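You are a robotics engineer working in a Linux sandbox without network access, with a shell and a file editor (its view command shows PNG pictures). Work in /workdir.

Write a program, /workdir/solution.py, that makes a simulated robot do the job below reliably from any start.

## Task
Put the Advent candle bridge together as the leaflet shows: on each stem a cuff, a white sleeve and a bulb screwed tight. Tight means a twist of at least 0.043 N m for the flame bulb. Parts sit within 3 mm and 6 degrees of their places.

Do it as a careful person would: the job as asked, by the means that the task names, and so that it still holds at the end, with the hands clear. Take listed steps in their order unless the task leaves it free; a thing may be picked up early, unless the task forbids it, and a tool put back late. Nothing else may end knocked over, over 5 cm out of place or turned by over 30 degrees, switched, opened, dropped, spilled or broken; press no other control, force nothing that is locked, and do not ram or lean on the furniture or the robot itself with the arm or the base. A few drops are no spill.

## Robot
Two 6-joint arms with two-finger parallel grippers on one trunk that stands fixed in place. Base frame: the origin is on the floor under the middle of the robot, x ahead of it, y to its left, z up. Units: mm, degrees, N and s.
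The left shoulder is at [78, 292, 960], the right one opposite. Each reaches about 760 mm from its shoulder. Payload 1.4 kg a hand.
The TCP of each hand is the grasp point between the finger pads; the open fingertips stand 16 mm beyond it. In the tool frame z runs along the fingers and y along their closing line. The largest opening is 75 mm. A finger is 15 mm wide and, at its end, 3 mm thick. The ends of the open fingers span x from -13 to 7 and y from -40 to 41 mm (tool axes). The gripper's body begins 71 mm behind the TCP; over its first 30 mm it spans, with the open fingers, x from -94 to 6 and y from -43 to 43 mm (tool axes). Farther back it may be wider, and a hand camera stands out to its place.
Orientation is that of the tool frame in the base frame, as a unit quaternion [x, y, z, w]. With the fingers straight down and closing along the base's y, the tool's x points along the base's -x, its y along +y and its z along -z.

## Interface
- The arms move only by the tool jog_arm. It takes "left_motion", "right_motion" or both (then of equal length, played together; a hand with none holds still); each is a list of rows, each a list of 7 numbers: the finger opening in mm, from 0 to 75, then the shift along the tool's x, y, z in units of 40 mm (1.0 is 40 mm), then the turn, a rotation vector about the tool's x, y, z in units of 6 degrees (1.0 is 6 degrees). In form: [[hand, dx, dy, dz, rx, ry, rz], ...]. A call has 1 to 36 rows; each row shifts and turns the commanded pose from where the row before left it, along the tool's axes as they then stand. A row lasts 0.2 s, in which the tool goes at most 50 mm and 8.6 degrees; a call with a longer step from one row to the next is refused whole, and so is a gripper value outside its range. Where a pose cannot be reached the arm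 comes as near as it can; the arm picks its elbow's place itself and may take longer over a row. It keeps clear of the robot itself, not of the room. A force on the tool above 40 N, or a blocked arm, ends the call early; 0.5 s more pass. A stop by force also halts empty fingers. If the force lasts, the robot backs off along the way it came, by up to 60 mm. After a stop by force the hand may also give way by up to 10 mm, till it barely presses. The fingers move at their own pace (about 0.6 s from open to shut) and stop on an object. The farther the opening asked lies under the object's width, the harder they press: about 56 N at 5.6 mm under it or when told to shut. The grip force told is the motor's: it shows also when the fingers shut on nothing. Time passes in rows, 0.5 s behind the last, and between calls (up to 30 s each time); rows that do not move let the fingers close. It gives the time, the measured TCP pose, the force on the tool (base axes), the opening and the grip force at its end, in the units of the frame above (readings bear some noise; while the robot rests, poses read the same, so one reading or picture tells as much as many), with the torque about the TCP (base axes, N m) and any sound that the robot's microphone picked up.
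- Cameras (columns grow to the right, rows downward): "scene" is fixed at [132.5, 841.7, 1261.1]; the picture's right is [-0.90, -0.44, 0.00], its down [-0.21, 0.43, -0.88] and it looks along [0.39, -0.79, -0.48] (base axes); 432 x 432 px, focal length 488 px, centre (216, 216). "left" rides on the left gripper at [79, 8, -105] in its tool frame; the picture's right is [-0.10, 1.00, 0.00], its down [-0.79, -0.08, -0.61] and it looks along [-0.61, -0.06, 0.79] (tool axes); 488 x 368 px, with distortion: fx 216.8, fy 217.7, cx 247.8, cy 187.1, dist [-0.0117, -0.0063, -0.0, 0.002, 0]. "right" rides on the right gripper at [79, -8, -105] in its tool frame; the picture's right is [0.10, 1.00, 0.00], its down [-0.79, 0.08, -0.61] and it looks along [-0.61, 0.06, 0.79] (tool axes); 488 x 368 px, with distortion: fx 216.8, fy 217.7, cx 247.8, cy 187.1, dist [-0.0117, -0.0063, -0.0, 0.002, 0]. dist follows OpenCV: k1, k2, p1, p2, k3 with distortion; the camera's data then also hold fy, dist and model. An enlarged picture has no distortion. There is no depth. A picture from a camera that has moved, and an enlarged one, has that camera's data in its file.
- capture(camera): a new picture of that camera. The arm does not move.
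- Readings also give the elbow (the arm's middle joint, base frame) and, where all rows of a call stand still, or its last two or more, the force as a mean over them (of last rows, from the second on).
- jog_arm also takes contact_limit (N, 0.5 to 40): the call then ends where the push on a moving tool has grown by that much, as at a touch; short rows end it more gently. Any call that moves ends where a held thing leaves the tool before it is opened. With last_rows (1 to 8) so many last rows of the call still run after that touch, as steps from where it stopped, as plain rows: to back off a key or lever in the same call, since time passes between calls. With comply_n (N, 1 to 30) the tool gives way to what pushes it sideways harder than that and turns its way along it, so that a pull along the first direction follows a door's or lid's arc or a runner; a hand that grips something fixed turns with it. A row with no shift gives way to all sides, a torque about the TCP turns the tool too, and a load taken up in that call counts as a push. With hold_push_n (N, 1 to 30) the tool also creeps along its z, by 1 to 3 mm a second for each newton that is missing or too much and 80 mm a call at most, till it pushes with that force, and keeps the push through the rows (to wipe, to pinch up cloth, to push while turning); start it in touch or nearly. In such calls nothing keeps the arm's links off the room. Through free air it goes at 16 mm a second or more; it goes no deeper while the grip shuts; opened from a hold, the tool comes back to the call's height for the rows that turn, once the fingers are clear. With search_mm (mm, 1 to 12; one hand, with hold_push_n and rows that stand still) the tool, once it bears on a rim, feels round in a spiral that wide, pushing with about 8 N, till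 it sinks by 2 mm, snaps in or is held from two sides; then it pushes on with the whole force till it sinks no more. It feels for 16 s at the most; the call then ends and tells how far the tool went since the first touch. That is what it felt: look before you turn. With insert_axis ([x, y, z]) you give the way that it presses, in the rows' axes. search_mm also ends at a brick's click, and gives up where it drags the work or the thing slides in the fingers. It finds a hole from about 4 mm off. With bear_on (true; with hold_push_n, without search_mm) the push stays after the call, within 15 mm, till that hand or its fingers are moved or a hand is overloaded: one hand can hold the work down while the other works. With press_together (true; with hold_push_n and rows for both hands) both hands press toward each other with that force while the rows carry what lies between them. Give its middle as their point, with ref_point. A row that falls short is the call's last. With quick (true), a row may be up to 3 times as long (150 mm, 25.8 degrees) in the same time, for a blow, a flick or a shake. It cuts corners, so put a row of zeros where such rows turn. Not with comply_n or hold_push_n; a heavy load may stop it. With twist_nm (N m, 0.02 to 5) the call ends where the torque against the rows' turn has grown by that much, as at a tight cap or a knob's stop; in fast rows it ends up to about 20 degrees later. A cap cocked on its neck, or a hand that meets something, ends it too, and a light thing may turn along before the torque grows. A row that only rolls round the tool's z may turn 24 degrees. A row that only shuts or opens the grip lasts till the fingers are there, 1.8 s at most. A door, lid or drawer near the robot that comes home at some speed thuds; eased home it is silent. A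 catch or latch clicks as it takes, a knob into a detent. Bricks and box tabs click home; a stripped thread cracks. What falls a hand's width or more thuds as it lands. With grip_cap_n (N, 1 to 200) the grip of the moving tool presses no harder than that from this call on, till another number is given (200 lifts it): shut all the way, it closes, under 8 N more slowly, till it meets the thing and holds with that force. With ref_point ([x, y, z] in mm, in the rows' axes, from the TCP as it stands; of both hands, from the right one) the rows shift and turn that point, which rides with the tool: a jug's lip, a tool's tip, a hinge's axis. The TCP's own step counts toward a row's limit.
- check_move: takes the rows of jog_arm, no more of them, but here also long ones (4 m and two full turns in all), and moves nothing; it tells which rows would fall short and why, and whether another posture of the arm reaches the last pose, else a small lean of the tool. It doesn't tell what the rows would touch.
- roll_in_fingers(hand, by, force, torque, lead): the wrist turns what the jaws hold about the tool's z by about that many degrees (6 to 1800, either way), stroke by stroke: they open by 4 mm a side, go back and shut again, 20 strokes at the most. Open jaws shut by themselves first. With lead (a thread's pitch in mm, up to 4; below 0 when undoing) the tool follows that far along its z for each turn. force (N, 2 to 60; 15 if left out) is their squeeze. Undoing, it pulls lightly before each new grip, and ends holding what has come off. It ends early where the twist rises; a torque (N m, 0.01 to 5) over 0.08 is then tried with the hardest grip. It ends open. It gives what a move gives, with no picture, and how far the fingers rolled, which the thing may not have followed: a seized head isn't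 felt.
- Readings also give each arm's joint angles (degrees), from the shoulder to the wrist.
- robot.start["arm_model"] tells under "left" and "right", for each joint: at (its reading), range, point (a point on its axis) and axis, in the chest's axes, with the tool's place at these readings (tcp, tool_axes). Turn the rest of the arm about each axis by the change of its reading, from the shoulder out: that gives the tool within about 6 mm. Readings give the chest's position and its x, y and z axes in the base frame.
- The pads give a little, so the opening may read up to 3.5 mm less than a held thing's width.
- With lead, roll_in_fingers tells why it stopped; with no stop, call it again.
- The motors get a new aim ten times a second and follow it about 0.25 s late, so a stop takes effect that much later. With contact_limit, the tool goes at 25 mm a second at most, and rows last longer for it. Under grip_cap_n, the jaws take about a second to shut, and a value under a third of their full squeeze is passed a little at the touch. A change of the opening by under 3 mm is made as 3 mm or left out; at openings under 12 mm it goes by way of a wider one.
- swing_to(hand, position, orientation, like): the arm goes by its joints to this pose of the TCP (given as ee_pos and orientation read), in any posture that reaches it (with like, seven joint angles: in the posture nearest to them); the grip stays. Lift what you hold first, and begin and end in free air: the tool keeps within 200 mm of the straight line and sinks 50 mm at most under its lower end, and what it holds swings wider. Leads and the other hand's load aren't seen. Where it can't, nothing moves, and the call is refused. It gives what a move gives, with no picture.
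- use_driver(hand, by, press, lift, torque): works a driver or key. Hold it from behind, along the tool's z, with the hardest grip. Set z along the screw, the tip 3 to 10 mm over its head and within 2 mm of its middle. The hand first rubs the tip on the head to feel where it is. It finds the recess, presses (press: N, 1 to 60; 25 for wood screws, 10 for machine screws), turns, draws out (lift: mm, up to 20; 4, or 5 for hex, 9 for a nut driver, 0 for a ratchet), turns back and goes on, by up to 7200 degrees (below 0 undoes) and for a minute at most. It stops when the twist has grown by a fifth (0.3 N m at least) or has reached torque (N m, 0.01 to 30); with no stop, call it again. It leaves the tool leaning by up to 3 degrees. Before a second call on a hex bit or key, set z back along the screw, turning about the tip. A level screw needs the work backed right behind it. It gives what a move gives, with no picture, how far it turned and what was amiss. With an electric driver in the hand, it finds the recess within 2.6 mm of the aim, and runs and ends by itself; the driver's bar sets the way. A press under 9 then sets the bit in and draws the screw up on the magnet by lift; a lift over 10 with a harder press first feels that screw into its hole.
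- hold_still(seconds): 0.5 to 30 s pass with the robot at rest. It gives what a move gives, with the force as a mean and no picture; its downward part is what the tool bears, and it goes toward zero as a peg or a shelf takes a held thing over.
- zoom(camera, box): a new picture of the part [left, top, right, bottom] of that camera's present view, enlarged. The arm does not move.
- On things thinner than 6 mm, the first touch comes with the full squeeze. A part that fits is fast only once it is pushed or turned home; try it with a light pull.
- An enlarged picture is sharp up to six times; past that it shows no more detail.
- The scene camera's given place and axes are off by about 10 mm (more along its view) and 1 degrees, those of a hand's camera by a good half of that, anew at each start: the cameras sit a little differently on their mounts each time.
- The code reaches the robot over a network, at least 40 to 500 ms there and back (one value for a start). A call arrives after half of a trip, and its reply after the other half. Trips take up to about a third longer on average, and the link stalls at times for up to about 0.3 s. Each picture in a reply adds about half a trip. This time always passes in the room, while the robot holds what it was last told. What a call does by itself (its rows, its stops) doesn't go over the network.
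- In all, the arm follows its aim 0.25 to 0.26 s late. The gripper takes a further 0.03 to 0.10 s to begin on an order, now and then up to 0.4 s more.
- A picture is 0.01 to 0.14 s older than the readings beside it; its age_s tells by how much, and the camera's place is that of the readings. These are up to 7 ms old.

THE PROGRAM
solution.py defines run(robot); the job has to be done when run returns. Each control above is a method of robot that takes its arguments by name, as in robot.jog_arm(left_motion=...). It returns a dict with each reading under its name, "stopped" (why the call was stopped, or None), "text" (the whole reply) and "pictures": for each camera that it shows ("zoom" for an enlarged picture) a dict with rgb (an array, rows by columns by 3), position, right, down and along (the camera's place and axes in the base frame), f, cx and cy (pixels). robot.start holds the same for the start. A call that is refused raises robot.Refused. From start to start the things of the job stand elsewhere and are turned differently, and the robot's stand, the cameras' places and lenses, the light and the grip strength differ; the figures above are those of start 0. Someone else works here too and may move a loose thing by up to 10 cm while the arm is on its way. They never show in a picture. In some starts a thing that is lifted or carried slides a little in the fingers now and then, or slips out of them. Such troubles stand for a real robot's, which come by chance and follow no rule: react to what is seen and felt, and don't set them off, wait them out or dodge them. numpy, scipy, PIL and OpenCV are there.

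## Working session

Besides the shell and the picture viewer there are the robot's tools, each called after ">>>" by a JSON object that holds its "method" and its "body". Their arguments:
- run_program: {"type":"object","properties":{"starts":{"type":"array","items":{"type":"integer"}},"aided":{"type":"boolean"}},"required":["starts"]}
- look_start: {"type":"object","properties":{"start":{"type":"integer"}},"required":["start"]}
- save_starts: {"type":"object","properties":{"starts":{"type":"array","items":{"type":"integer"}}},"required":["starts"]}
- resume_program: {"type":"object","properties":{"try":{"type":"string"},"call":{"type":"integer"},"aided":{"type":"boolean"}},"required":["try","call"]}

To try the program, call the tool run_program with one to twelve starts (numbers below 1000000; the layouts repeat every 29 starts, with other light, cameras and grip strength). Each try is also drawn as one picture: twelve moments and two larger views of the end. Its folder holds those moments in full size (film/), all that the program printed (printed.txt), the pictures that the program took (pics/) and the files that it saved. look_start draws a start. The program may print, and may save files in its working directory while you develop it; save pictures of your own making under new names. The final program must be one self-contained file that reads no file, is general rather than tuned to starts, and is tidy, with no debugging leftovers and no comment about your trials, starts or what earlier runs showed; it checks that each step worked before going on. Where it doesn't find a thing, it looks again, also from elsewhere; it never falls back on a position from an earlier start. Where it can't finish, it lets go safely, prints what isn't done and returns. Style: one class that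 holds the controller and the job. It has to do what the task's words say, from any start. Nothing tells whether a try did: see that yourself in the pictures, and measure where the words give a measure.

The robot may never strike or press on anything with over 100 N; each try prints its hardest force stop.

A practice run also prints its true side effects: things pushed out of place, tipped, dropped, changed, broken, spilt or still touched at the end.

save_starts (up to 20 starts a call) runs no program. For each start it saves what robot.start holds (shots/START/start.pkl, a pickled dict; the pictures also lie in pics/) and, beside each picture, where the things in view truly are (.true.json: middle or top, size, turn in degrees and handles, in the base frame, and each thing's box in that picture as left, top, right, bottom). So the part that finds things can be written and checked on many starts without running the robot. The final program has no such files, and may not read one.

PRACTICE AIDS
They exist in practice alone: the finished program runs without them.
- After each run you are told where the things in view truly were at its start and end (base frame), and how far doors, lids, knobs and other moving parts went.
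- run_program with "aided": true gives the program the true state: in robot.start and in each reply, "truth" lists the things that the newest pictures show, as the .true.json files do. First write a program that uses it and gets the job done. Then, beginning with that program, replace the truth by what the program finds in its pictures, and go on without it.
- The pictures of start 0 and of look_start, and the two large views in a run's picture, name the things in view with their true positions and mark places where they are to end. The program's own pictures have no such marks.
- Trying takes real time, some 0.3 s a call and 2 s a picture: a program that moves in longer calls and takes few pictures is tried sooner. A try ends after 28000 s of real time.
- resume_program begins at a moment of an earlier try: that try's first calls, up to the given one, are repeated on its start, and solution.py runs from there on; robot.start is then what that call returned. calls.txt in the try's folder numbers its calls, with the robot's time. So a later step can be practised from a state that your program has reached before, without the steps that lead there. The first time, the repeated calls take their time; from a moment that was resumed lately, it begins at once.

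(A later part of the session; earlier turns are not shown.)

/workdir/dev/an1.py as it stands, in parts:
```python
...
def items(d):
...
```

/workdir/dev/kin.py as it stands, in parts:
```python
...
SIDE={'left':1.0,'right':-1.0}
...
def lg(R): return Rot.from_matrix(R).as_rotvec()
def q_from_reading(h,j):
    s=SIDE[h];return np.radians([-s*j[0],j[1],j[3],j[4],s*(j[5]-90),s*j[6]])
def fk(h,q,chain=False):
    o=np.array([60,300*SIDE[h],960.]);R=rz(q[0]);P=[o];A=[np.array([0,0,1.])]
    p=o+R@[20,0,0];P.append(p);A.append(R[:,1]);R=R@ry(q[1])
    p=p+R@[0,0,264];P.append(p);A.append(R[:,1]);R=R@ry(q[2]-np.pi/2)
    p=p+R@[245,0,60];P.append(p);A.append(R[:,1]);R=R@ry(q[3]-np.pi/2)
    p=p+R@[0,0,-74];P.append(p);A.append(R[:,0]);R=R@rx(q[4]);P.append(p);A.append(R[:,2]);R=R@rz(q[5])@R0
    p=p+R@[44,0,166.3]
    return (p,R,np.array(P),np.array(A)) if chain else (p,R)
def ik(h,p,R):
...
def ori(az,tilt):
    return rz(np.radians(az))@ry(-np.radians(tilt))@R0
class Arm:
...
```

```bash
cd /workdir && cat > dev/lay.py <<'EOF'
import json,glob,pickle,numpy as np
def layout(s):
    T={}
    for f in glob.glob(f'/workdir/shots/{s}/pics/*.true.json'):
        d=json.load(open(f))
        for t in (d if isinstance(d,list) else d.get('things',d.get('truth'))):
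            T[(t['name'],tuple(t['centre']))]=t
    return list(T.values())
if __name__=='__main__':
    for s in range(29):
        L=layout(s)
        b=[t for t in L if 'base' in t['name']]
        print(s,len(L),'base',[(t['centre'][:2],t['yaw']) for t in b])
        for k in('cuff','sleeve','bulb'):
            print('   ',k,' '.join('(%d,%d,%d|%d,%d)'%(*t['centre'],t['yaw'],t['tilt']) for t in sorted(L,key=lambda t:-t['centre'][1]) if k in t['name']))
EOF
python3 dev/lay.py
```

```text
0 16 base [([470.0, 3.0], 171.0)]
    cuff (430,439,755|78,0) (560,360,755|99,0) (329,262,754|114,25) (543,-184,755|-106,0) (553,-379,753|7,21)
    sleeve (623,431,775|33,0) (452,322,783|-46,0) (407,284,783|-78,0) (622,-249,783|76,0) (329,-376,775|-4,0)
    bulb (509,478,748|80,92) (306,312,748|-129,92) (579,240,747|93,96) (601,-145,747|126,96) (415,-272,755|8,96)
1 16 base [([554.0, 59.0], -89.0)]
    cuff (457,386,755|-124,0) (668,354,752|-125,21) (367,275,752|61,17) (598,-168,752|172,17) (398,-362,753|99,26)
    sleeve (469,456,783|77,0) (428,444,783|164,0) (620,261,783|37,0) (448,-162,783|64,0) (419,-266,783|99,0)
    bulb (550,474,747|-80,96) (359,385,747|-36,96) (568,368,755|-79,96) (391,-181,747|-8,95) (609,-382,755|-73,96)
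2 16 base [([488.0, 85.0], 63.0)]
    cuff (512,523,753|-46,21) (318,403,752|-26,17) (394,364,755|74,0) (560,-178,755|28,0) (562,-331,753|176,24)
    sleeve (623,504,775|-113,0) (504,439,783|27,0) (537,388,783|173,0) (397,-225,783|-84,0) (518,-299,783|161,0)
    bulb (389,456,755|-22,96) (580,438,755|151,96) (571,286,748|-133,92) (406,-185,755|-1,96) (356,-331,749|-36,87)
3 16 base [([483.0, 25.0], 176.0)]
    cuff (490,421,751|-55,16) (408,379,755|22,0) (408,197,754|-36,25) (330,-336,755|169,0) (399,-410,755|87,0)
    sleeve (556,382,783|-162,0) (513,300,783|12,0) (492,210,783|25,0) (519,-327,783|141,0) (589,-337,783|92,0)
    bulb (330,398,748|124,96) (393,315,755|13,96) (608,195,755|-165,96) (328,-163,747|-58,95) (575,-195,747|-92,96)
4 16 base [([476.0, 66.0], 131.0)]
    cuff (415,441,755|13,0) (351,435,755|96,0) (405,291,755|-59,0) (427,-143,755|-177,0) (622,-315,753|73,22)
    sleeve (639,350,766|24,62) (341,296,783|131,0) (583,272,783|-42,0) (620,-171,783|55,0) (433,-272,783|-147,0)
    bulb (474,488,750|133,84) (633,457,747|-124,96) (361,344,755|-115,96) (453,-329,755|-160,96) (414,-357,747|-73,96)
5 16 base [([472.0, 13.0], 168.0)]
    cuff (383,469,755|-80,0) (594,279,755|-109,0) (384,264,755|-84,0) (385,-198,755|-159,0) (509,-321,755|103,0)
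    sleeve (522,361,783|54,0) (565,336,783|46,0) (316,270,775|142,0) (545,-193,783|13,0) (582,-344,783|154,0)
    bulb (563,498,748|37,92) (356,408,755|-120,96) (641,363,748|-6,92) (439,-153,750|46,84) (373,-280,755|-39,96)
6 16 base [([482.0, 47.0], -84.0)]
    cuff (463,478,751|82,16) (325,360,755|-90,0) (380,242,752|89,17) (441,-280,755|-88,0) (359,-377,751|80,17)
    sleeve (619,406,751|87,90) (572,364,775|11,0) (454,328,783|89,0) (526,-272,783|21,0) (442,-408,751|178,90)
    bulb (355,442,755|-83,96) (454,417,755|100,96) (435,220,748|-91,92) (617,-195,747|-5,96) (327,-256,755|-1,96)
7 16 base [([481.0, -255.0], 23.0)]
    cuff (510,227,752|8,17) (398,118,755|97,0) (388,-8,752|-112,17) (318,-486,752|83,20) (539,-604,755|-39,0)
    sleeve (598,128,783|87,0) (348,116,783|-62,0) (294,47,751|-89,90) (555,-402,783|-9,0) (473,-410,783|-178,0)
    bulb (575,208,756|-59,92) (330,173,755|155,96) (636,87,747|34,96) (304,-424,748|166,92) (530,-491,755|40,96)
8 16 base [([470.0, -262.0], -151.0)]
    cuff (410,159,755|-50,0) (344,76,755|-83,0) (588,10,752|105,19) (396,-473,755|59,0) (339,-600,755|50,0)
    sleeve (451,256,751|1,90) (508,213,783|85,0) (654,70,751|-87,90) (544,-430,783|-105,0) (566,-593,783|-111,0)
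    bulb (558,218,755|155,96) (635,106,748|-51,102) (529,-8,748|-119,92) (304,-454,748|-149,104) (478,-612,755|-90,96)
9 16 base [([485.0, -15.0], -71.0)]
    cuff (457,403,751|124,16) (323,341,753|148,22) (359,260,755|-180,0) (545,-327,755|-149,0) (561,-429,747|169,0)
    sleeve (601,418,775|113,0) (431,288,783|-112,0) (622,213,783|-27,0) (536,-259,783|-91,0) (435,-405,783|23,0)
    bulb (623,341,751|50,80) (630,315,751|75,82) (510,215,755|-151,96) (353,-315,755|-133,96) (379,-370,755|-33,96)
10 16 base [([525.0, -8.0], 173.0)]
    cuff (538,470,752|120,21) (380,277,754|119,27) (608,262,755|71,0) (383,-179,755|129,0) (500,-189,755|41,0)
    sleeve (411,444,783|-138,0) (335,406,751|82,90) (568,355,783|152,0) (621,-204,783|-32,0) (512,-279,783|-168,0)
    bulb (601,421,755|-50,96) (422,386,755|-117,96) (547,294,755|-156,96) (464,-309,755|38,96) (567,-344,755|-24,96)
11 16 base [([447.0, 125.0], -38.0)]
    cuff (289,529,747|19,0) (267,361,751|-152,15) (330,319,755|-86,0) (536,-266,755|-91,0) (278,-310,755|104,0)
    sleeve (413,428,783|18,0) (553,400,783|-67,0) (482,390,783|27,0) (572,-140,751|108,90) (468,-322,783|-66,0)
    bulb (566,505,747|-159,96) (351,438,755|36,96) (381,364,755|10,96) (367,-101,747|-106,95) (541,-119,748|-29,94)
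12 16 base [([485.0, 36.0], 8.0)]
    cuff (611,439,753|23,24) (452,306,755|167,0) (340,295,755|-33,0) (437,-153,755|-64,0) (317,-171,747|78,0)
    sleeve (505,550,751|-180,90) (387,502,783|-94,0) (420,428,783|-18,0) (511,-99,783|-116,0) (531,-146,783|-151,0)
    bulb (625,500,748|57,92) (514,374,755|88,96) (621,361,751|-88,111) (564,-264,755|1,96) (406,-279,755|127,96)
13 16 base [([551.0, 21.0], -89.0)]
    cuff (501,359,755|101,0) (369,315,755|115,0) (446,230,755|55,0) (329,-223,754|16,29) (588,-366,755|-180,0)
    sleeve (401,419,783|-134,0) (568,277,783|64,0) (357,255,783|-120,0) (497,-350,783|71,0) (401,-420,783|33,0)
    bulb (606,372,748|-6,92) (491,274,755|-177,96) (325,196,748|-98,92) (530,-251,755|-47,96) (385,-296,755|-84,96)
14 16 base [([468.0, 47.0], 103.0)]
    cuff (520,444,755|-98,0) (315,385,751|180,14) (321,298,751|-22,17) (396,-272,755|-115,0) (599,-282,754|26,28)
    sleeve (601,423,783|26,0) (427,378,783|-126,0) (427,280,783|34,0) (505,-259,783|-167,0) (492,-322,783|-147,0)
    bulb (373,485,747|25,96) (523,371,755|48,96) (378,335,755|-143,96) (323,-138,748|88,92) (587,-337,755|-158,96)
15 16 base [([523.0, -166.0], 19.0)]
    cuff (664,303,753|-108,24) (465,165,755|-77,0) (419,101,753|57,21) (399,-345,753|-35,25) (499,-521,755|61,0)
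    sleeve (338,240,751|-101,90) (584,162,783|-9,0) (617,101,783|-7,0) (370,-481,775|95,0) (558,-490,783|-173,0)
    bulb (469,307,755|130,96) (428,278,755|-146,96) (427,220,755|180,96) (441,-374,755|164,96) (482,-435,755|-158,96)
16 16 base [([434.0, 42.0], 175.0)]
    cuff (317,418,755|-94,0) (328,363,755|171,0) (470,313,755|29,0) (340,-313,755|39,0) (436,-347,752|163,19)
    sleeve (529,379,783|12,0) (435,258,783|-158,0) (573,244,775|-140,0) (476,-152,783|-165,0) (533,-222,783|77,0)
    bulb (289,479,748|33,102) (516,426,755|169,96) (451,382,755|116,96) (381,-143,755|36,96) (436,-234,755|101,96)
17 16 base [([486.0, -16.0], -68.0)]
    cuff (371,371,755|61,0) (597,314,755|-81,0) (317,279,751|93,16) (574,-344,755|13,0) (469,-429,755|-100,0)
    sleeve (567,412,783|13,0) (522,409,783|131,0) (604,366,783|68,0) (499,-282,783|-143,0) (403,-316,783|-103,0)
    bulb (370,260,755|65,96) (510,257,755|-68,96) (414,186,747|51,96) (583,-395,755|162,96) (312,-425,747|-142,96)
18 16 base [([527.0, 71.0], 39.0)]
    cuff (533,476,752|1,18) (426,389,755|55,0) (570,365,755|124,0) (486,-173,755|12,0) (373,-372,753|49,24)
    sleeve (670,476,775|126,0) (585,448,783|49,0) (367,409,775|180,0) (560,-312,783|95,0) (672,-323,775|40,0)
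    bulb (723,318,748|-34,92) (686,288,749|-79,89) (498,236,748|-96,92) (499,-353,755|-163,96) (545,-398,750|-163,110)
19 16 base [([528.0, 82.0], -67.0)]
    cuff (405,454,755|101,0) (614,427,752|-105,20) (340,299,752|152,17) (326,-298,755|67,0) (435,-316,755|177,0)
    sleeve (501,420,783|-118,0) (572,257,751|2,90) (536,255,751|-179,90) (626,-246,751|85,90) (542,-297,783|-56,0)
    bulb (528,501,755|-19,96) (342,484,755|-168,96) (475,286,747|-53,96) (322,-105,755|51,96) (477,-142,755|-178,96)
20 16 base [([486.0, 34.0], -170.0)]
    cuff (623,410,751|-56,16) (524,395,755|-72,0) (333,231,755|112,0) (394,-216,755|125,0) (337,-278,752|-120,18)
    sleeve (389,388,783|38,0) (580,311,783|132,0) (507,192,775|34,0) (517,-235,783|144,0) (556,-447,751|11,90)
    bulb (362,439,748|112,92) (340,386,755|11,96) (589,182,748|-125,102) (586,-365,755|179,96) (407,-405,755|107,96)
21 16 base [([514.0, 32.0], -158.0)]
    cuff (406,414,755|177,0) (559,406,755|-1,0) (578,298,755|-84,0) (426,-200,755|29,0) (647,-363,751|-138,16)
    sleeve (453,441,783|1,0) (422,302,783|23,0) (375,203,751|179,90) (637,-277,783|143,0) (448,-309,783|138,0)
    bulb (680,481,748|50,92) (642,399,755|-158,96) (603,213,748|-110,92) (556,-276,755|-116,96) (428,-362,755|110,96)
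22 16 base [([482.0, 97.0], -137.0)]
    cuff (352,447,755|76,0) (333,310,747|-142,0) (518,296,752|-167,20) (330,-97,753|49,24) (556,-292,755|148,0)
    sleeve (646,515,751|114,90) (499,431,783|-47,0) (462,402,783|-137,0) (429,-183,783|-45,0) (600,-183,783|149,0)
    bulb (393,512,747|86,96) (551,407,755|97,96) (594,307,748|-127,103) (638,-137,748|31,102) (428,-308,748|-123,92)
23 16 base [([531.0, -15.0], 94.0)]
    cuff (544,404,755|-38,0) (608,257,752|27,20) (400,190,752|-9,18) (362,-244,755|34,0) (516,-418,755|-114,0)
    sleeve (509,345,783|66,0) (582,322,783|-48,0) (420,251,783|-111,0) (356,-309,783|-175,0) (596,-326,783|-30,0)
    bulb (505,297,755|134,96) (342,266,755|-76,96) (354,221,755|10,96) (615,-236,755|75,96) (431,-265,755|111,96)
24 16 base [([410.0, 104.0], 151.0)]
    cuff (273,467,753|-94,21) (320,364,755|-89,0) (295,295,755|34,0) (352,-163,755|-146,0) (281,-296,755|21,0)
    sleeve (550,434,783|-12,0) (382,402,783|-130,0) (571,302,775|26,0) (502,-314,783|8,0) (357,-418,751|-4,90)
    bulb (513,497,749|166,88) (467,446,755|77,96) (418,245,748|-83,90) (315,-221,755|-125,96) (337,-272,755|119,96)
25 16 base [([517.0, 45.0], -55.0)]
    cuff (622,352,752|20,17) (375,291,755|-90,0) (542,265,755|-78,0) (331,-333,755|-104,0) (422,-372,753|157,21)
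    sleeve (481,478,775|-178,0) (599,477,775|-38,0) (365,242,775|159,0) (453,-164,783|50,0) (656,-302,751|90,90)
    bulb (415,440,755|-126,96) (393,363,755|-81,96) (397,332,755|-33,96) (517,-177,755|173,96) (495,-299,755|128,96)
26 16 base [([504.0, -68.0], 123.0)]
    cuff (435,352,755|69,0) (350,338,753|137,25) (400,188,755|-90,0) (610,-322,752|14,17) (315,-471,752|-151,19)
    sleeve (555,232,783|166,0) (327,147,775|23,0) (489,110,751|180,90) (411,-366,783|-105,0) (535,-440,783|-115,0)
    bulb (518,321,755|-136,96) (316,268,748|-14,92) (552,-242,748|73,92) (583,-386,755|-111,96)
27 16 base [([460.0, 37.0], -46.0)]
    cuff (565,399,755|138,0) (324,351,753|136,24) (397,307,755|173,0) (439,-244,755|-179,0) (617,-324,753|53,24)
    sleeve (351,409,783|163,0) (650,254,751|90,90) (564,212,783|18,0) (648,-257,751|95,90) (403,-319,783|-71,0)
    bulb (411,436,748|112,92) (510,278,755|170,96) (297,224,747|118,96) (518,-327,755|34,96) (613,-413,747|151,95)
28 16 base [([530.0, 10.0], 9.0)]
    cuff (412,429,755|18,0) (667,365,752|-112,20) (369,359,752|125,20) (547,-229,755|-121,0) (396,-278,755|-17,0)
    sleeve (582,456,783|137,0) (580,391,783|10,0) (546,206,751|0,90) (547,-295,783|33,0) (639,-333,783|61,0)
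    bulb (439,369,755|-128,96) (552,320,755|-4,96) (359,261,748|-157,92) (606,-343,755|30,96) (489,-366,755|-137,96)
```

```bash
cd /workdir && python3 -c "
import pickle
D=pickle.load(open('runs/007_start0/data.pkl','rb'))
print(D[10]['read']); print({k:v for k,v in D[10]['pic'].items() if k!='rgb'})
"; head -c 1500 runs/007_start0/calls.txt; ls runs/004_start0 runs/004_start0/film
```

```text
{'stopped': None, 't': 31.3, 'left_ee_pos': [401.7, 137.6, 971.2], 'left_orientation': [-0.441, 0.652, -0.614, 0.062], 'left_force': [0.4, -1.1, 1.4], 'left_mean force': [0.62, -0.6, 1.07], 'left_ft_torque': [-0.02, 0.01, 0.03], 'left_opening': 75.0, 'left_finger_force': 0.1, 'left_joint angles': [2.1, 6.6, 0.0, 152.1, -48.5, 43.8, 103.5], 'left_elbow': [110.1, 298.0, 1222.0], 'right_ee_pos': [351.8, -6.6, 1102.1], 'right_orientation': [0.829, -0.486, -0.115, -0.253], 'right_force': [-1.2, -1.9, -2.7], 'right_mean force': [-1.87, -2.29, -2.03], 'right_ft_torque': [-0.04, 0.03, -0.08], 'right_opening': 0.0, 'right_finger_force': 43.6, 'right_joint angles': [42.4, 17.0, 0.0, 59.3, 78.4, 69.2, -72.1], 'right_elbow': [131.9, -234.0, 1211.8], "left joints allow a turn about the tool's z of": [220.0, -10.0], 'chest position': [0.0, -0.1, 960.0], 'chest axes': [[1.0, 0.0, 0.0], [0.0, 1.0, 0.0], [0.0, 0.0, 1.0]]}
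{'position': array([ 392.9, -117. , 1157.8]), 'right': array([-0.8093, -0.4722, -0.3494]), 'down': array([-0.4962,  0.2312,  0.8368]), 'along': array([-0.3144,  0.8507, -0.4214]), 'f': 951.8, 'cx': 447.4, 'cy': 470.6, 'age_s': 0.02}
1 0.8 s jog_arm
2 2.1 s jog_arm
3 2.3 s zoom
4 3.5 s jog_arm
5 4.8 s jog_arm
6 4.9 s zoom
7 6.1 s jog_arm
8 7.4 s jog_arm
9 7.6 s zoom
10 8.8 s jog_arm
11 10.1 s jog_arm
12 10.3 s zoom
13 11.2 s jog_arm
14 12.5 s jog_arm
15 12.7 s zoom
16 13.9 s jog_arm
17 15.2 s jog_arm
18 15.3 s zoom
19 16.5 s jog_arm
20 17.8 s jog_arm
21 18.0 s zoom
22 19.2 s jog_arm
23 20.4 s jog_arm
24 20.6 s zoom
25 22.0 s jog_arm
26 26.9 s jog_arm
27 31.3 s jog_arm
28 31.5 s capture
29 31.8 s zoom
30 32.1 s zoom
31 39.5 s jog_arm
32 39.7 s capture
33 40.0 s zoom
34 40.2 s zoom
35 43.0 s jog_arm
36 43.2 s capture
37 43.5 s zoom
38 43.8 s zoom
39 47.4 s jog_arm
40 47.5 s capture
41 47.8 s zoom
42 48.1 s zoom
43 51.1 s jog_arm
44 51.2 s capture
45 51.5 s zoom
46 51.8 s zoom
47 53.8 s jog_arm
48 54.0 s capture
49 54.2 s zoom
50 54.5 s zoom
51 56.5 s jog_arm
52 56.7 s capture
53 56.9 s zoom
54 57.2 s zoom
55 60.2 s jog_arm
56 60.4 s capture
57 60.7 s zoom
58 61.0 s zoom
59 63.5 s jog_arm
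60 63.7 s capture
61 64.0 s zoom
62 64.2 s zoom
63 66.6 s jog_arm
64 66.8 s capture
65 67.1 s zoom
66 67.3 s zoom
67 69.9 s jog_arm
68 70.1 s capture
69 70.4 s zoom
70 70.7 s zoom
71 76.2 s jog_arm
72 76.4 s capture
73 76.7 s zoom
74 77.0 s zoom
75 81.3 s jog_arm
76 81.5 s capture
77 81.8 s zoom
78 82.1 s zoom
79 85.5 s jog_arm
80 85.7 s capture
81 86.0 s zoom
82 86.3 s zoom
83 91.5 s jog_arm
84 91.7 s capture
85 91.9 s zoom
86 92.2 s zoom
87 95.6 s jog_arm
88 95.8 s capture
89 96.0 s zoom
90 96.3 s zoom
91 98.5 s jog_arm
9runs/004_start0:
calls.txt
film
film.png
pics
printed.txt
solution.py

runs/004_start0/film:
00_0s.png
01_6s.png
02_11s.png
03_11s.png
04_16s.png
05_22s.png
06_27s.png
07_32s.png
08_38s.png
09_38s.png
10_44s.png
11_44s.png
```

```bash
cd /workdir && cat > dev/ex5.py <<'EOF'
import pickle
def run(robot):
    data=[];rng=np.random.default_rng(1)
    A={h:Arm(robot,h) for h in SIDE}
    def both(Q,tag,still=0):
        # Q: dict h -> list of q
        kw={}
        for h,a in A.items():
            rows=[]
            for q in list(Q[h])+[Q[h][-1]]*still:
                p,R=fk(h,q);rows.append([75.,*map(float,a.R.T@(p-a.p)/40),*map(float,np.degrees(lg(a.R.T@R))/6)]);a.p,a.R=p,R
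            kw[h+'_motion']=rows
        r=robot.jog_arm(**kw)
        if r['stopped']:print(r['stopped'])
        data.append(dict(tag=tag,cmd={h:Q[h][-1].copy() for h in A},read={k:v for k,v in r.items() if k not in('pictures','text','truth')}))
    q0={}
    for h,a in A.items():
        p=np.array([350,220*SIDE[h],950.]);R=ori(-15*SIDE[h],20)
        r=robot.swing_to(hand=h,position=p.tolist(),orientation=Rot.from_matrix(R).as_quat().tolist());print(r['text'])
        a.p,a.R=p,R;q0[h]=ik(h,p,R)
    both({h:[q0[h]] for h in A},'zero')
    for j in range(6):
        st=np.radians(.12 if j<3 else .3)
        for k in list(range(1,11))+list(range(9,-11,-1))+list(range(-9,1)):
            both({h:[q0[h]+np.eye(6)[j]*st*k] for h in A},'j%d'%j)
    q=dict(q0)
    for i in range(24):
        n={h:q0[h]+np.radians(rng.uniform(-1,1,6)*[12,8,8,15,15,15]) for h in A}
        both({h:[q[h]+(n[h]-q[h])*k/8 for k in range(1,9)] for h in A},'rand');q=n
        both({h:[q[h]] for h in A},'rest',still=3)
        amp=np.radians([1,1,1,2,2,2])
        both({h:[q[h]+amp*(-1)**(k//2)*(1-(k//2)/8) for k in range(18)] for h in A},'dither')
    pickle.dump(data,open('data.pkl','wb'))
EOF
cat dev/kin.py dev/ex5.py > solution.py
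```

```text
(no output)
```

>>> {"method": "run_program", "body": {"starts": [0,5], "aided": true}}

```text
start 0: the program crashed; ended at 221 s after 246 calls; force stops 0; side effects: none; picture: runs/008_start0/film.png
truly, at the start (base frame, mm): stepped candle base middle [470.0, 3.0, 817.0], turned 171.0 degrees; candle cuff middle [430.0, 439.0, 755.0], turned 78.0 degrees; candle sleeve middle [623.0, 431.0, 775.0], turned 33.0 degrees; candle cuff middle [560.0, 360.0, 755.0], turned 99.0 degrees; candle sleeve middle [407.0, 284.0, 783.0], turned -78.0 degrees; candle cuff middle [329.0, 262.0, 754.0], turned 114.0 degrees; candle sleeve middle [452.0, 322.0, 783.0], turned -46.0 degrees; candle cuff middle [543.0, -184.0, 755.0], turned -106.0 degrees; candle sleeve middle [329.0, -376.0, 775.0], turned -4.0 degrees; candle cuff middle [553.0, -379.0, 753.0], turned 7.0 degrees; candle sleeve middle [622.0, -249.0, 783.0], turned 76.0 degrees; flame bulb middle [509.0, 478.0, 748.0], turned 80.0 degrees; flame bulb middle [579.0, 240.0, 747.0], turned 93.0 degrees; flame bulb middle [306.0, 312.0, 748.0], turned -129.0 degrees; flame bulb middle [601.0, -145.0, 747.0], turned 126.0 degrees; flame bulb middle [415.0, -272.0, 755.0], turned 8.0 degrees
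truly, at the end (base frame, mm): stepped candle base middle [470.0, 3.0, 817.0], turned 171.0 degrees; candle cuff middle [430.0, 439.0, 755.0], turned 78.0 degrees; candle sleeve middle [623.0, 431.0, 775.0], turned 33.0 degrees; candle cuff middle [560.0, 360.0, 755.0], turned 99.0 degrees; candle sleeve middle [407.0, 284.0, 783.0], turned -78.0 degrees; candle cuff middle [329.0, 262.0, 754.0], turned 114.0 degrees; candle sleeve middle [452.0, 322.0, 783.0], turned -46.0 degrees; candle cuff middle [543.0, -184.0, 755.0], turned -106.0 degrees; candle sleeve middle [329.0, -376.0, 775.0], turned -4.0 degrees; candle cuff middle [553.0, -379.0, 753.0], turned 7.0 degrees; candle sleeve middle [622.0, -249.0, 783.0], turned 76.0 degrees; flame bulb middle [509.0, 478.0, 748.0], turned 80.0 degrees; flame bulb middle [579.0, 240.0, 747.0], turned 93.0 degrees; flame bulb middle [306.0, 312.0, 748.0], turned -129.0 degrees; flame bulb middle [601.0, -145.0, 747.0], turned 126.0 degrees; flame bulb middle [415.0, -272.0, 755.0], turned 8.0 degrees
t: 1.1
left_ee_pos: [351.0, 218.7, 949.1]
left_orientation: [0.128, 0.978, -0.021, 0.166]
left_force: [0.6, -1.5, 0.7]
left_ft_torque: [0.02, 0.02, 0.04]
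left_opening: 75.0
left_finger_force: 0.1
left_joint angles: [15.7, -1.3, 0.0, 112.7, 49.3, 90.4, 0.8]
left_elbow: [74.0, 295.9, 1224.0]
right_ee_pos: [275.2, -445.9, 979.5]
right_orientation: [0.0, 1.0, -0.003, -0.006]
right_force: [-0.6, -0.4, -0.6]
right_ft_torque: [0.0, 0.01, 0.02]
right_opening: 75.0
right_finger_force: 0.1
right_joint angles: [-29.0, 5.8, 0.0, 98.7, 75.9, 90.7, -29.0]
right_elbow: [100.8, -323.0, 1223.0]
chest position: [0.0, -0.1, 960.0]
chest axes: [[1.0, 0.0, 0.0], [0.0, 1.0, 0.0], [0.0, 0.0, 1.0]]
t: 2.4
left_ee_pos: [350.6, 218.9, 949.2]
left_orientation: [0.127, 0.977, -0.02, 0.168]
left_force: [2.3, -0.8, 0.9]
left_ft_torque: [0.02, 0.0, 0.02]
left_opening: 75.0
left_finger_force: 0.0
left_joint angles: [15.7, -1.5, 0.0, 113.0, 49.1, 90.5, 0.8]
left_elbow: [72.1, 297.0, 1223.9]
right_ee_pos: [351.5, -220.7, 949.1]
right_orientation: [-0.129, 0.977, 0.02, 0.168]
right_force: [3.0, 0.1, 1.5]
right_ft_torque: [-0.01, 0.04, 0.05]
right_opening: 75.0
right_finger_force: 0.1
right_joint angles: [15.4, -1.4, 0.0, 112.8, 49.1, 90.4, 0.3]
right_elbow: [73.0, -296.0, 1223.9]
chest position: [0.0, -0.1, 960.0]
chest axes: [[1.0, 0.0, 0.0], [0.0, 1.0, 0.0], [0.0, 0.0, 1.0]]
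Traceback (most recent call last):
  File "solution.py", line 114, in run
    both({h:[q[h]+amp*(-1)**(k//2)*(1-(k//2)/8) for k in range(18)] for h in A},'dither')
    ~~~~^^^^^^^^^^^^^^^^^^^^^^^^^^^^^^^^^^^^^^^^^^^^^^^^^^^^^^^^^^^^^^^^^^^^^^^^^^^^^^^^^
  File "solution.py", line 95, in both
    r=robot.jog_arm(**kw)
Refused: row 3 steps farther than a row can; nothing moved

start 5: the program crashed; ended at 239 s after 246 calls; force stops 0; side effects: none; picture: runs/008_start5/film.png
truly, at the start (base frame, mm): stepped candle base middle [472.0, 13.0, 817.0], turned 168.0 degrees; candle cuff middle [383.0, 469.0, 755.0], turned -80.0 degrees; candle sleeve middle [522.0, 361.0, 783.0], turned 54.0 degrees; candle cuff middle [384.0, 264.0, 755.0], turned -84.0 degrees; candle sleeve middle [565.0, 336.0, 783.0], turned 46.0 degrees; candle cuff middle [594.0, 279.0, 755.0], turned -109.0 degrees; candle sleeve middle [316.0, 270.0, 775.0], turned 142.0 degrees; candle cuff middle [385.0, -198.0, 755.0], turned -159.0 degrees; candle sleeve middle [545.0, -193.0, 783.0], turned 13.0 degrees; candle cuff middle [509.0, -321.0, 755.0], turned 103.0 degrees; candle sleeve middle [582.0, -344.0, 783.0], turned 154.0 degrees; flame bulb middle [356.0, 408.0, 755.0], turned -120.0 degrees; flame bulb middle [563.0, 498.0, 748.0], turned 37.0 degrees; flame bulb middle [641.0, 363.0, 748.0], turned -6.0 degrees; flame bulb middle [439.0, -153.0, 750.0], turned 46.0 degrees; flame bulb middle [373.0, -280.0, 755.0], turned -39.0 degrees
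truly, at the end (base frame, mm): stepped candle base middle [472.0, 13.0, 817.0], turned 168.0 degrees; candle cuff middle [383.0, 469.0, 755.0], turned -80.0 degrees; candle sleeve middle [522.0, 361.0, 783.0], turned 54.0 degrees; candle cuff middle [384.0, 264.0, 755.0], turned -84.0 degrees; candle sleeve middle [565.0, 336.0, 783.0], turned 46.0 degrees; candle cuff middle [594.0, 279.0, 755.0], turned -109.0 degrees; candle sleeve middle [316.0, 270.0, 775.0], turned 142.0 degrees; candle cuff middle [385.0, -198.0, 755.0], turned -159.0 degrees; candle sleeve middle [545.0, -193.0, 783.0], turned 13.0 degrees; candle cuff middle [509.0, -321.0, 755.0], turned 103.0 degrees; candle sleeve middle [582.0, -344.0, 783.0], turned 154.0 degrees; flame bulb middle [356.0, 408.0, 755.0], turned -120.0 degrees; flame bulb middle [563.0, 498.0, 748.0], turned 37.0 degrees; flame bulb middle [641.0, 363.0, 748.0], turned -6.0 degrees; flame bulb middle [439.0, -153.0, 750.0], turned 46.0 degrees; flame bulb middle [373.0, -280.0, 755.0], turned -39.0 degrees
t: 1.0
left_ee_pos: [352.4, 219.0, 949.7]
left_orientation: [0.124, 0.977, -0.026, 0.17]
left_force: [5.3, -0.7, 1.0]
left_ft_torque: [-0.01, 0.11, 0.05]
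left_opening: 75.0
left_finger_force: 0.1
left_joint angles: [15.3, -1.5, 0.0, 112.8, 48.8, 89.8, 0.8]
left_elbow: [72.8, 296.9, 1223.7]
right_ee_pos: [284.3, -434.3, 979.8]
right_orientation: [0.003, 1.0, -0.009, 0.001]
right_force: [1.3, -1.0, -0.3]
right_ft_torque: [0.0, -0.02, -0.03]
right_opening: 75.0
right_finger_force: 0.0
right_joint angles: [-26.1, 5.6, 0.0, 98.7, 75.1, 90.9, -25.7]
right_elbow: [100.8, -319.9, 1223.1]
chest position: [0.0, -0.1, 960.1]
chest axes: [[1.0, 0.0, 0.0], [0.0, 1.0, 0.0], [0.0, 0.0, 1.0]]
t: 2.5
left_ee_pos: [351.1, 219.1, 949.3]
left_orientation: [0.125, 0.977, -0.026, 0.17]
left_force: [1.9, 0.6, 2.1]
left_ft_torque: [-0.07, 0.05, 0.01]
left_opening: 75.0
left_finger_force: 0.2
left_joint angles: [15.3, -1.7, 0.0, 113.1, 48.8, 89.7, 0.7]
left_elbow: [72.0, 297.0, 1224.2]
right_ee_pos: [351.2, -220.9, 949.3]
right_orientation: [-0.132, 0.977, 0.022, 0.167]
right_force: [4.6, -0.4, 1.2]
right_ft_torque: [0.01, 0.1, 0.06]
right_opening: 75.0
right_finger_force: 0.1
right_joint angles: [15.3, -1.4, 0.0, 112.8, 49.3, 90.1, -0.1]
right_elbow: [73.1, -296.1, 1224.0]
chest position: [0.0, -0.1, 960.1]
chest axes: [[1.0, 0.0, 0.0], [0.0, 1.0, 0.0], [0.0, 0.0, 1.0]]
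Traceback (most recent call last):
  File "solution.py", line 114, in run
    both({h:[q[h]+amp*(-1)**(k//2)*(1-(k//2)/8) for k in range(18)] for h in A},'dither')
    ~~~~^^^^^^^^^^^^^^^^^^^^^^^^^^^^^^^^^^^^^^^^^^^^^^^^^^^^^^^^^^^^^^^^^^^^^^^^^^^^^^^^^
  File "solution.py", line 95, in both
    r=robot.jog_arm(**kw)
Refused: row 3 steps farther than a row can; nothing moved
```

```bash
cd /workdir && python3 - <<'EOF'
s=open('dev/ex5.py').read()
s=s.replace("def run(robot):\n    data=[];","data=[]\ndef run(robot):\n    try: job(robot)\n    finally: pickle.dump(data,open('data.pkl','wb'))\ndef job(robot):\n    ")
s=s.replace("amp=np.radians([1,1,1,2,2,2])","amp=np.radians([.7,.7,.7,1.4,1.4,1.4])*[1,1,-1,1,1,1]").replace("print(r['text'])","pass")
open('dev/ex5.py','w').write(s)
EOF
cat dev/kin.py dev/ex5.py > solution.py
```

```text
(no output)
```

>>> {"method": "run_program", "body": {"starts": [0,5], "aided": true}}

```text
start 0: the program ran to its end; ended at 411 s after 315 calls; force stops 0; side effects: none; picture: runs/009_start0/film.png
truly, at the start (base frame, mm): stepped candle base middle [470.0, 3.0, 817.0], turned 171.0 degrees; candle cuff middle [430.0, 439.0, 755.0], turned 78.0 degrees; candle sleeve middle [623.0, 431.0, 775.0], turned 33.0 degrees; candle cuff middle [560.0, 360.0, 755.0], turned 99.0 degrees; candle sleeve middle [407.0, 284.0, 783.0], turned -78.0 degrees; candle cuff middle [329.0, 262.0, 754.0], turned 114.0 degrees; candle sleeve middle [452.0, 322.0, 783.0], turned -46.0 degrees; candle cuff middle [543.0, -184.0, 755.0], turned -106.0 degrees; candle sleeve middle [329.0, -376.0, 775.0], turned -4.0 degrees; candle cuff middle [553.0, -379.0, 753.0], turned 7.0 degrees; candle sleeve middle [622.0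, -249.0, 783.0], turned 76.0 degrees; flame bulb middle [509.0, 478.0, 748.0], turned 80.0 degrees; flame bulb middle [579.0, 240.0, 747.0], turned 93.0 degrees; flame bulb middle [306.0, 312.0, 748.0], turned -129.0 degrees; flame bulb middle [601.0, -145.0, 747.0], turned 126.0 degrees; flame bulb middle [415.0, -272.0, 755.0], turned 8.0 degrees
truly, at the end (base frame, mm): stepped candle base middle [470.0, 3.0, 817.0], turned 171.0 degrees; candle cuff middle [430.0, 439.0, 755.0], turned 78.0 degrees; candle sleeve middle [623.0, 431.0, 775.0], turned 33.0 degrees; candle cuff middle [560.0, 360.0, 755.0], turned 99.0 degrees; candle sleeve middle [407.0, 284.0, 783.0], turned -78.0 degrees; candle cuff middle [329.0, 262.0, 754.0], turned 114.0 degrees; candle sleeve middle [452.0, 322.0, 783.0], turned -46.0 degrees; candle cuff middle [543.0, -184.0, 755.0], turned -106.0 degrees; candle sleeve middle [329.0, -376.0, 775.0], turned -4.0 degrees; candle cuff middle [553.0, -379.0, 753.0], turned 7.0 degrees; candle sleeve middle [622.0, -249.0, 783.0], turned 76.0 degrees; flame bulb middle [509.0, 478.0, 748.0], turned 80.0 degrees; flame bulb middle [579.0, 240.0, 747.0], turned 93.0 degrees; flame bulb middle [306.0, 312.0, 748.0], turned -129.0 degrees; flame bulb middle [601.0, -145.0, 747.0], turned 126.0 degrees; flame bulb middle [415.0, -272.0, 755.0], turned 8.0 degrees

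start 5: the program ran to its end; ended at 432 s after 315 calls; force stops 0; side effects: none; picture: runs/009_start5/film.png
truly, at the start (base frame, mm): stepped candle base middle [472.0, 13.0, 817.0], turned 168.0 degrees; candle cuff middle [383.0, 469.0, 755.0], turned -80.0 degrees; candle sleeve middle [522.0, 361.0, 783.0], turned 54.0 degrees; candle cuff middle [384.0, 264.0, 755.0], turned -84.0 degrees; candle sleeve middle [565.0, 336.0, 783.0], turned 46.0 degrees; candle cuff middle [594.0, 279.0, 755.0], turned -109.0 degrees; candle sleeve middle [316.0, 270.0, 775.0], turned 142.0 degrees; candle cuff middle [385.0, -198.0, 755.0], turned -159.0 degrees; candle sleeve middle [545.0, -193.0, 783.0], turned 13.0 degrees; candle cuff middle [509.0, -321.0, 755.0], turned 103.0 degrees; candle sleeve middle [582.0, -344.0, 783.0], turned 154.0 degrees; flame bulb middle [356.0, 408.0, 755.0], turned -120.0 degrees; flame bulb middle [563.0, 498.0, 748.0], turned 37.0 degrees; flame bulb middle [641.0, 363.0, 748.0], turned -6.0 degrees; flame bulb middle [439.0, -153.0, 750.0], turned 46.0 degrees; flame bulb middle [373.0, -280.0, 755.0], turned -39.0 degrees
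truly, at the end (base frame, mm): stepped candle base middle [472.0, 13.0, 817.0], turned 168.0 degrees; candle cuff middle [383.0, 469.0, 755.0], turned -80.0 degrees; candle sleeve middle [522.0, 361.0, 783.0], turned 54.0 degrees; candle cuff middle [384.0, 264.0, 755.0], turned -84.0 degrees; candle sleeve middle [565.0, 336.0, 783.0], turned 46.0 degrees; candle cuff middle [594.0, 279.0, 755.0], turned -109.0 degrees; candle sleeve middle [316.0, 270.0, 775.0], turned 142.0 degrees; candle cuff middle [385.0, -198.0, 755.0], turned -159.0 degrees; candle sleeve middle [545.0, -193.0, 783.0], turned 13.0 degrees; candle cuff middle [509.0, -321.0, 755.0], turned 103.0 degrees; candle sleeve middle [582.0, -344.0, 783.0], turned 154.0 degrees; flame bulb middle [356.0, 408.0, 755.0], turned -120.0 degrees; flame bulb middle [563.0, 498.0, 748.0], turned 37.0 degrees; flame bulb middle [641.0, 363.0, 748.0], turned -6.0 degrees; flame bulb middle [439.0, -153.0, 750.0], turned 46.0 degrees; flame bulb middle [373.0, -280.0, 755.0], turned -39.0 degrees
```

```bash
cd /workdir && python3 -c "import matplotlib" ; cat > dev/an5.py <<'EOF'
import sys;sys.path.insert(0,'/workdir/dev')
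from cal0 import *
def qread(h,r):
    q=q_from_reading(h,r[h+'_joint angles']);p=np.array(r[h+'_ee_pos']);R=Rot.from_quat(r[h+'_orientation']).as_matrix()
    a,B,P,A=fk(h,q,True);J=np.vstack([np.cross(A,a-P).T/.05,A.T/np.radians(.035),np.eye(6)/np.radians(.03)])
    e=np.r_[(p-a)/.05,lg(R@B.T)/np.radians(.035),np.zeros(6)];d=np.linalg.lstsq(J,e,rcond=None)[0]
    return q+d
if __name__=='__main__':
  for run in sys.argv[1:]:
    D=pickle.load(open(run+'/data.pkl','rb'))
    for h in SIDE:
        print(run,h)
        q0=D[0]['cmd'][h]
        for j in range(6):
            S=[d for d in D if d['tag']=='j%d'%j]
            print(j,' '.join('%5.2f'%np.degrees(qread(h,d['read'])[j]-q0[j]) for d in S))
        for tag in('rand','rest','dither'):
            E=np.array([np.degrees(qread(h,d['read'])-d['cmd'][h]) for d in D if d['tag']==tag]);T=np.array([d['read'][h+'_ee_pos']-fk(h,d['cmd'][h])[0] for d in D if d['tag']==tag]);print(tag,E.mean(0),E.std(0),T.mean(0),T.std(0))
EOF
python3 dev/an5.py runs/009_start0 runs/009_start5
```

```text
runs/009_start0 left
0 -0.29 -0.04 -0.04  0.23  0.35  0.43  0.48  0.73  0.73  0.90  0.87  0.87  0.83  0.83  0.74  0.77  0.66  0.14  0.14 -0.04  0.11 -0.01 -0.08 -0.13 -0.13 -0.56 -0.66 -0.82 -0.94 -0.89 -0.88 -0.80 -0.76 -0.62 -0.82 -0.68 -0.40 -0.29 -0.17 -0.05
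1  0.39  0.40  0.40  0.41  0.38  0.37  0.59  0.60  0.62  0.61  0.61  0.61  0.61  0.61  0.59  0.60  0.58  0.58  0.59  0.58  0.58  0.58  0.58  0.17  0.19  0.18  0.18 -0.29 -0.25 -0.24 -0.25 -0.25 -0.25 -0.25 -0.24 -0.22 -0.21 -0.24 -0.23 -0.24
2  0.23  0.22  0.24  0.27  0.26  0.51  0.52  0.51  0.51  0.67  0.67  0.67  0.67  0.66  0.66  0.66  0.66  0.64  0.63  0.62  0.62  0.24 -0.14 -0.14 -0.13 -0.15 -0.14 -0.29 -0.40 -0.70 -0.70 -0.70 -0.70 -0.70 -0.69 -0.69 -0.31 -0.29 -0.23 -0.20
3  0.39  0.69  0.67  0.77  0.95  1.03  1.78  1.79  2.19  2.32  2.30  2.26  2.25  2.15  1.75  1.72  1.37  0.96  0.56  0.57  0.15 -0.27 -0.65 -0.64 -1.04 -1.36 -1.55 -1.77 -1.91 -2.40 -2.55 -2.53 -2.05 -2.06 -1.62 -1.63 -1.27 -1.06 -0.95 -0.83
4  0.07  0.05  0.18  0.99  0.98  0.96  1.76  1.67  2.36  2.28  2.34  2.29  2.30  2.12  1.74  1.29  1.39  1.05  0.55  0.29  0.25 -0.04 -0.35 -0.64 -0.83 -1.37 -1.54 -1.84 -2.08 -2.56 -2.40 -2.53 -2.33 -1.94 -2.03 -1.73 -1.49 -1.06 -0.87 -0.37
5  0.10  0.09  0.58  0.60  1.02  1.00  1.50  1.90  2.30  2.35  2.34  2.35  2.27  2.22  1.79  1.69  0.98  0.98  0.80  0.55  0.06 -0.09 -0.42 -0.46 -1.12 -1.12 -1.68 -1.93 -2.27 -2.34 -2.34 -2.22 -2.32 -2.01 -1.89 -1.31 -1.34 -1.33 -0.61 -0.62
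rand [-0.07  0.2   0.1  -0.05  0.06  0.1 ] [0.31 0.5  0.44 0.46 0.41 0.43] [-0.03 -0.23 -1.69] [2.46 1.79 3.53]
rest [-0.06  0.2   0.09 -0.05  0.05  0.09] [0.31 0.51 0.43 0.45 0.42 0.41] [ 0.04 -0.19 -1.64] [2.36 1.77 3.47]
dither [-0.02  0.23  0.09 -0.1  -0.02  0.02] [0.09 0.16 0.2  0.15 0.12 0.11] [-0.04 -0.12 -1.51] [0.89 0.52 0.63]
runs/009_start0 right
0 -0.01  0.03  0.03  0.18  0.40  0.40  0.44  0.63  0.84  0.82  0.82  0.79  0.79  0.68  0.62  0.57  0.46  0.43  0.25  0.29  0.08  0.10 -0.04 -0.14 -0.13 -0.31 -0.47 -0.47 -0.66 -0.66 -0.66 -0.66 -0.61 -0.48 -0.53 -0.43 -0.34 -0.32 -0.30 -0.22
1  0.41  0.41  0.39  0.38  0.38  0.39  0.41  0.42  0.38  0.57  0.57  0.57  0.55  0.50  0.54  0.54  0.54  0.51  0.51  0.51  0.51  0.51  0.36  0.36  0.36  0.36 -0.13 -0.09 -0.09 -0.32 -0.32 -0.51 -0.52 -0.49 -0.49 -0.49 -0.49 -0.49 -0.38 -0.38
2  0.03  0.03  0.36  0.35  0.38  0.54  0.51  0.55  0.69  0.89  0.93  0.93  0.91  0.88  0.91  0.89  0.75  0.66  0.69  0.44  0.45  0.35  0.13  0.02 -0.09 -0.11 -0.28 -0.42 -0.73 -0.73 -0.72 -0.76 -0.73 -0.76 -0.73 -0.71 -0.68 -0.67 -0.48 -0.49
3  0.17  0.15  0.36  0.40  1.07  1.04  1.78  1.80  1.85  2.28  2.27  2.26  2.24  2.19  1.89  1.50  1.51  1.37  0.69  0.68  0.63 -0.01 -0.23 -0.34 -1.11 -1.17 -1.19 -1.95 -2.06 -2.72 -2.75 -2.65 -2.64 -2.04 -2.01 -1.54 -1.50 -0.97 -0.85 -0.67
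4  0.11  0.36  0.28  0.86  1.18  1.14  1.93  1.95  1.93  2.55  2.55  2.47  2.46  1.96  1.65  1.67  1.37  0.89  0.85  0.48  0.16 -0.02 -0.15 -0.92 -1.04 -1.01 -1.68 -1.77 -2.53 -2.77 -2.65 -2.68 -2.12 -2.19 -1.86 -1.54 -1.27 -0.98 -0.73 -0.46
5 -0.08  0.38  0.33  0.70  0.70  1.28  1.70  1.70  2.11  2.43  2.43  2.36  2.37  1.91  1.94  1.74  1.43  1.28  0.83  0.48  0.42 -0.08 -0.20 -0.68 -0.68 -1.15 -1.51 -1.65 -2.07 -2.20 -2.20 -2.21 -2.21 -1.90 -1.74 -1.79 -1.24 -1.22 -0.56 -0.45
rand [ 0.01  0.2   0.08 -0.03 -0.03  0.04] [0.34 0.49 0.54 0.48 0.36 0.4 ] [ 0.04  0.14 -1.72] [3.04 2.09 3.52]
rest [ 0.01  0.21  0.09 -0.04 -0.04  0.05] [0.33 0.48 0.53 0.48 0.37 0.41] [ 0.08  0.11 -1.78] [3.01 2.04 3.5 ]
dither [-0.04  0.16  0.06 -0.07 -0.04  0.01] [0.09 0.13 0.15 0.17 0.13 0.12] [ 0.09 -0.29 -1.02] [0.74 0.6  0.77]
runs/009_start5 left
0  0.13  0.13  0.22  0.27  0.40  0.58  0.63  0.65  0.85  0.85  0.85  0.80  0.80  0.69  0.71  0.61  0.56  0.60  0.42  0.26  0.11  0.09 -0.09 -0.24 -0.24 -0.39 -0.58 -0.58 -0.84 -1.05 -0.95 -0.95 -0.85 -0.89 -0.73 -0.73 -0.51 -0.53 -0.36 -0.36
1  0.37  0.38  0.36  0.39  0.39  0.39  0.47  0.45  0.45  0.66  0.66  0.66  0.66  0.59  0.61  0.59  0.59  0.57  0.57  0.57  0.56  0.56  0.19  0.18  0.18  0.15 -0.28 -0.30 -0.29 -0.53 -0.53 -0.53 -0.52 -0.49 -0.49 -0.49 -0.49 -0.50 -0.32 -0.37
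2 -0.12 -0.13 -0.02 -0.05  0.25  0.23  0.66  0.61  0.63  0.77  0.76  0.76  0.75  0.77  0.77  0.76  0.75  0.76  0.76  0.45  0.33  0.14  0.08  0.04 -0.26 -0.25 -0.30 -0.47 -0.58 -0.58 -0.58 -0.57 -0.61 -0.61 -0.61 -0.61 -0.56 -0.37 -0.21 -0.02
3  0.25  0.24  0.24  0.65  1.08  1.09  1.44  1.83  2.18  2.16  2.25  2.16  2.16  1.88  1.87  1.71  1.38  1.50  0.55  0.55  0.21  0.29 -0.64 -0.61 -1.03 -0.98 -1.73 -1.69 -2.42 -2.39 -2.41 -2.37 -2.41 -1.86 -1.86 -1.42 -1.16 -1.15 -0.78 -0.52
4 -0.08  0.45  0.46  0.90  0.89  1.42  1.37  1.86  2.20  2.75  2.63  2.52  2.56  2.24  1.91  1.68  1.23  1.05  0.89  0.56  0.40  0.01 -0.25 -0.17 -0.62 -1.13 -1.28 -1.58 -2.38 -2.46 -2.45 -2.40 -2.19 -2.25 -2.19 -1.34 -1.40 -1.38 -0.53 -0.59
5  0.12  0.07  0.47  0.51  0.86  1.26  1.35  1.76  2.13  2.15  2.13  2.11  1.99  1.99  1.80  1.79  1.31  1.23  0.84  0.47  0.26 -0.04 -0.33 -0.62 -1.03 -1.21 -1.57 -1.61 -2.32 -2.69 -2.62 -2.57 -2.63 -1.91 -1.91 -1.48 -1.48 -0.99 -0.93 -0.54
rand [-0.05  0.18  0.1  -0.08  0.05  0.03] [0.24 0.52 0.54 0.52 0.5  0.45] [ 0.13 -0.2  -1.66] [2.88 1.77 3.6 ]
rest [-0.05  0.19  0.09 -0.07  0.05  0.04] [0.23 0.52 0.54 0.52 0.5  0.45] [ 0.08 -0.16 -1.66] [2.83 1.68 3.61]
dither [-0.01  0.22  0.04 -0.09 -0.01 -0.01] [0.07 0.15 0.16 0.15 0.12 0.09] [ 0.14 -0.16 -1.26] [1.03 0.45 0.6 ]
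runs/009_start5 right
0 -0.17 -0.08  0.07  0.20  0.21  0.35  0.45  0.63  0.80  0.93  0.82  0.85  0.77  0.67  0.68  0.64  0.55  0.42  0.30  0.19  0.03 -0.03 -0.14 -0.24 -0.37 -0.47 -0.65 -0.80 -0.89 -0.98 -0.98 -0.93 -0.86 -0.80 -0.71 -0.71 -0.66 -0.60 -0.48 -0.41
1  0.68  0.68  0.68  0.68  0.67  0.69  0.68  0.80  0.77  0.77  0.77  0.75  0.75  0.76  0.76  0.76  0.76  0.62  0.62  0.61  0.61  0.60 -0.15 -0.13 -0.13 -0.15 -0.16 -0.14 -0.14 -0.62 -0.65 -0.66 -0.66 -0.65 -0.65 -0.62 -0.62 -0.62 -0.57 -0.57
2 -0.05 -0.05 -0.05  0.22  0.31  0.23  0.23  0.30  0.55  0.72  0.77  0.77  0.75  0.76  0.76  0.76  0.77  0.75  0.75  0.28  0.31  0.30  0.30  0.08  0.09 -0.30 -0.35 -0.35 -0.59 -0.68 -0.65 -0.65 -0.61 -0.66 -0.64 -0.60 -0.60 -0.66 -0.66 -0.45
3  0.04  0.05  0.29  0.45  0.59  0.95  1.17  1.57  1.77  2.05  2.23  2.23  2.19  2.05  2.08  1.47  1.48  0.88  0.89  0.21  0.27 -0.22 -0.30 -0.74 -0.74 -1.14 -1.58 -1.61 -2.04 -2.51 -2.43 -2.43 -2.23 -2.28 -2.23 -1.74 -1.35 -1.36 -0.89 -0.44
4  0.18  0.53  0.73  0.93  0.96  1.65  1.65  1.63  2.17  2.37  2.39  2.34  2.34  2.07  1.84  1.75  1.24  1.23  0.66  0.60  0.14  0.19 -0.44 -0.47 -1.02 -1.04 -1.65 -2.15 -2.21 -2.24 -2.21 -2.21 -2.14 -1.87 -1.94 -1.61 -1.66 -1.07 -0.84 -0.85
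5  0.13  0.14  0.62  0.62  1.10  1.11  1.48  1.95  2.02  2.49  2.51  2.41  2.41  2.03  1.61  1.63  1.20  0.82  0.44  0.44  0.11 -0.30 -0.55 -0.95 -1.29 -1.26 -1.67 -1.99 -2.36 -2.75 -2.67 -2.51 -2.44 -2.40 -1.81 -1.46 -1.21 -1.01 -1.02 -0.31
rand [-0.    0.16  0.08 -0.04 -0.03  0.02] [0.29 0.43 0.56 0.52 0.47 0.27] [ 0.24  0.07 -1.54] [3.24 2.02 3.77]
rest [-0.01  0.16  0.08 -0.05 -0.03  0.01] [0.28 0.43 0.55 0.53 0.48 0.27] [ 0.24  0.04 -1.53] [3.11 1.97 3.74]
dither [-0.02  0.14  0.   -0.04 -0.05  0.01] [0.08 0.14 0.17 0.1  0.12 0.1 ] [ 0.22 -0.24 -0.68] [0.65 0.52 0.58]Traceback (most recent call last):
  File "<string>", line 1, in <module>
    import matplotlib
ModuleNotFoundError: No module named 'matplotlib'
```

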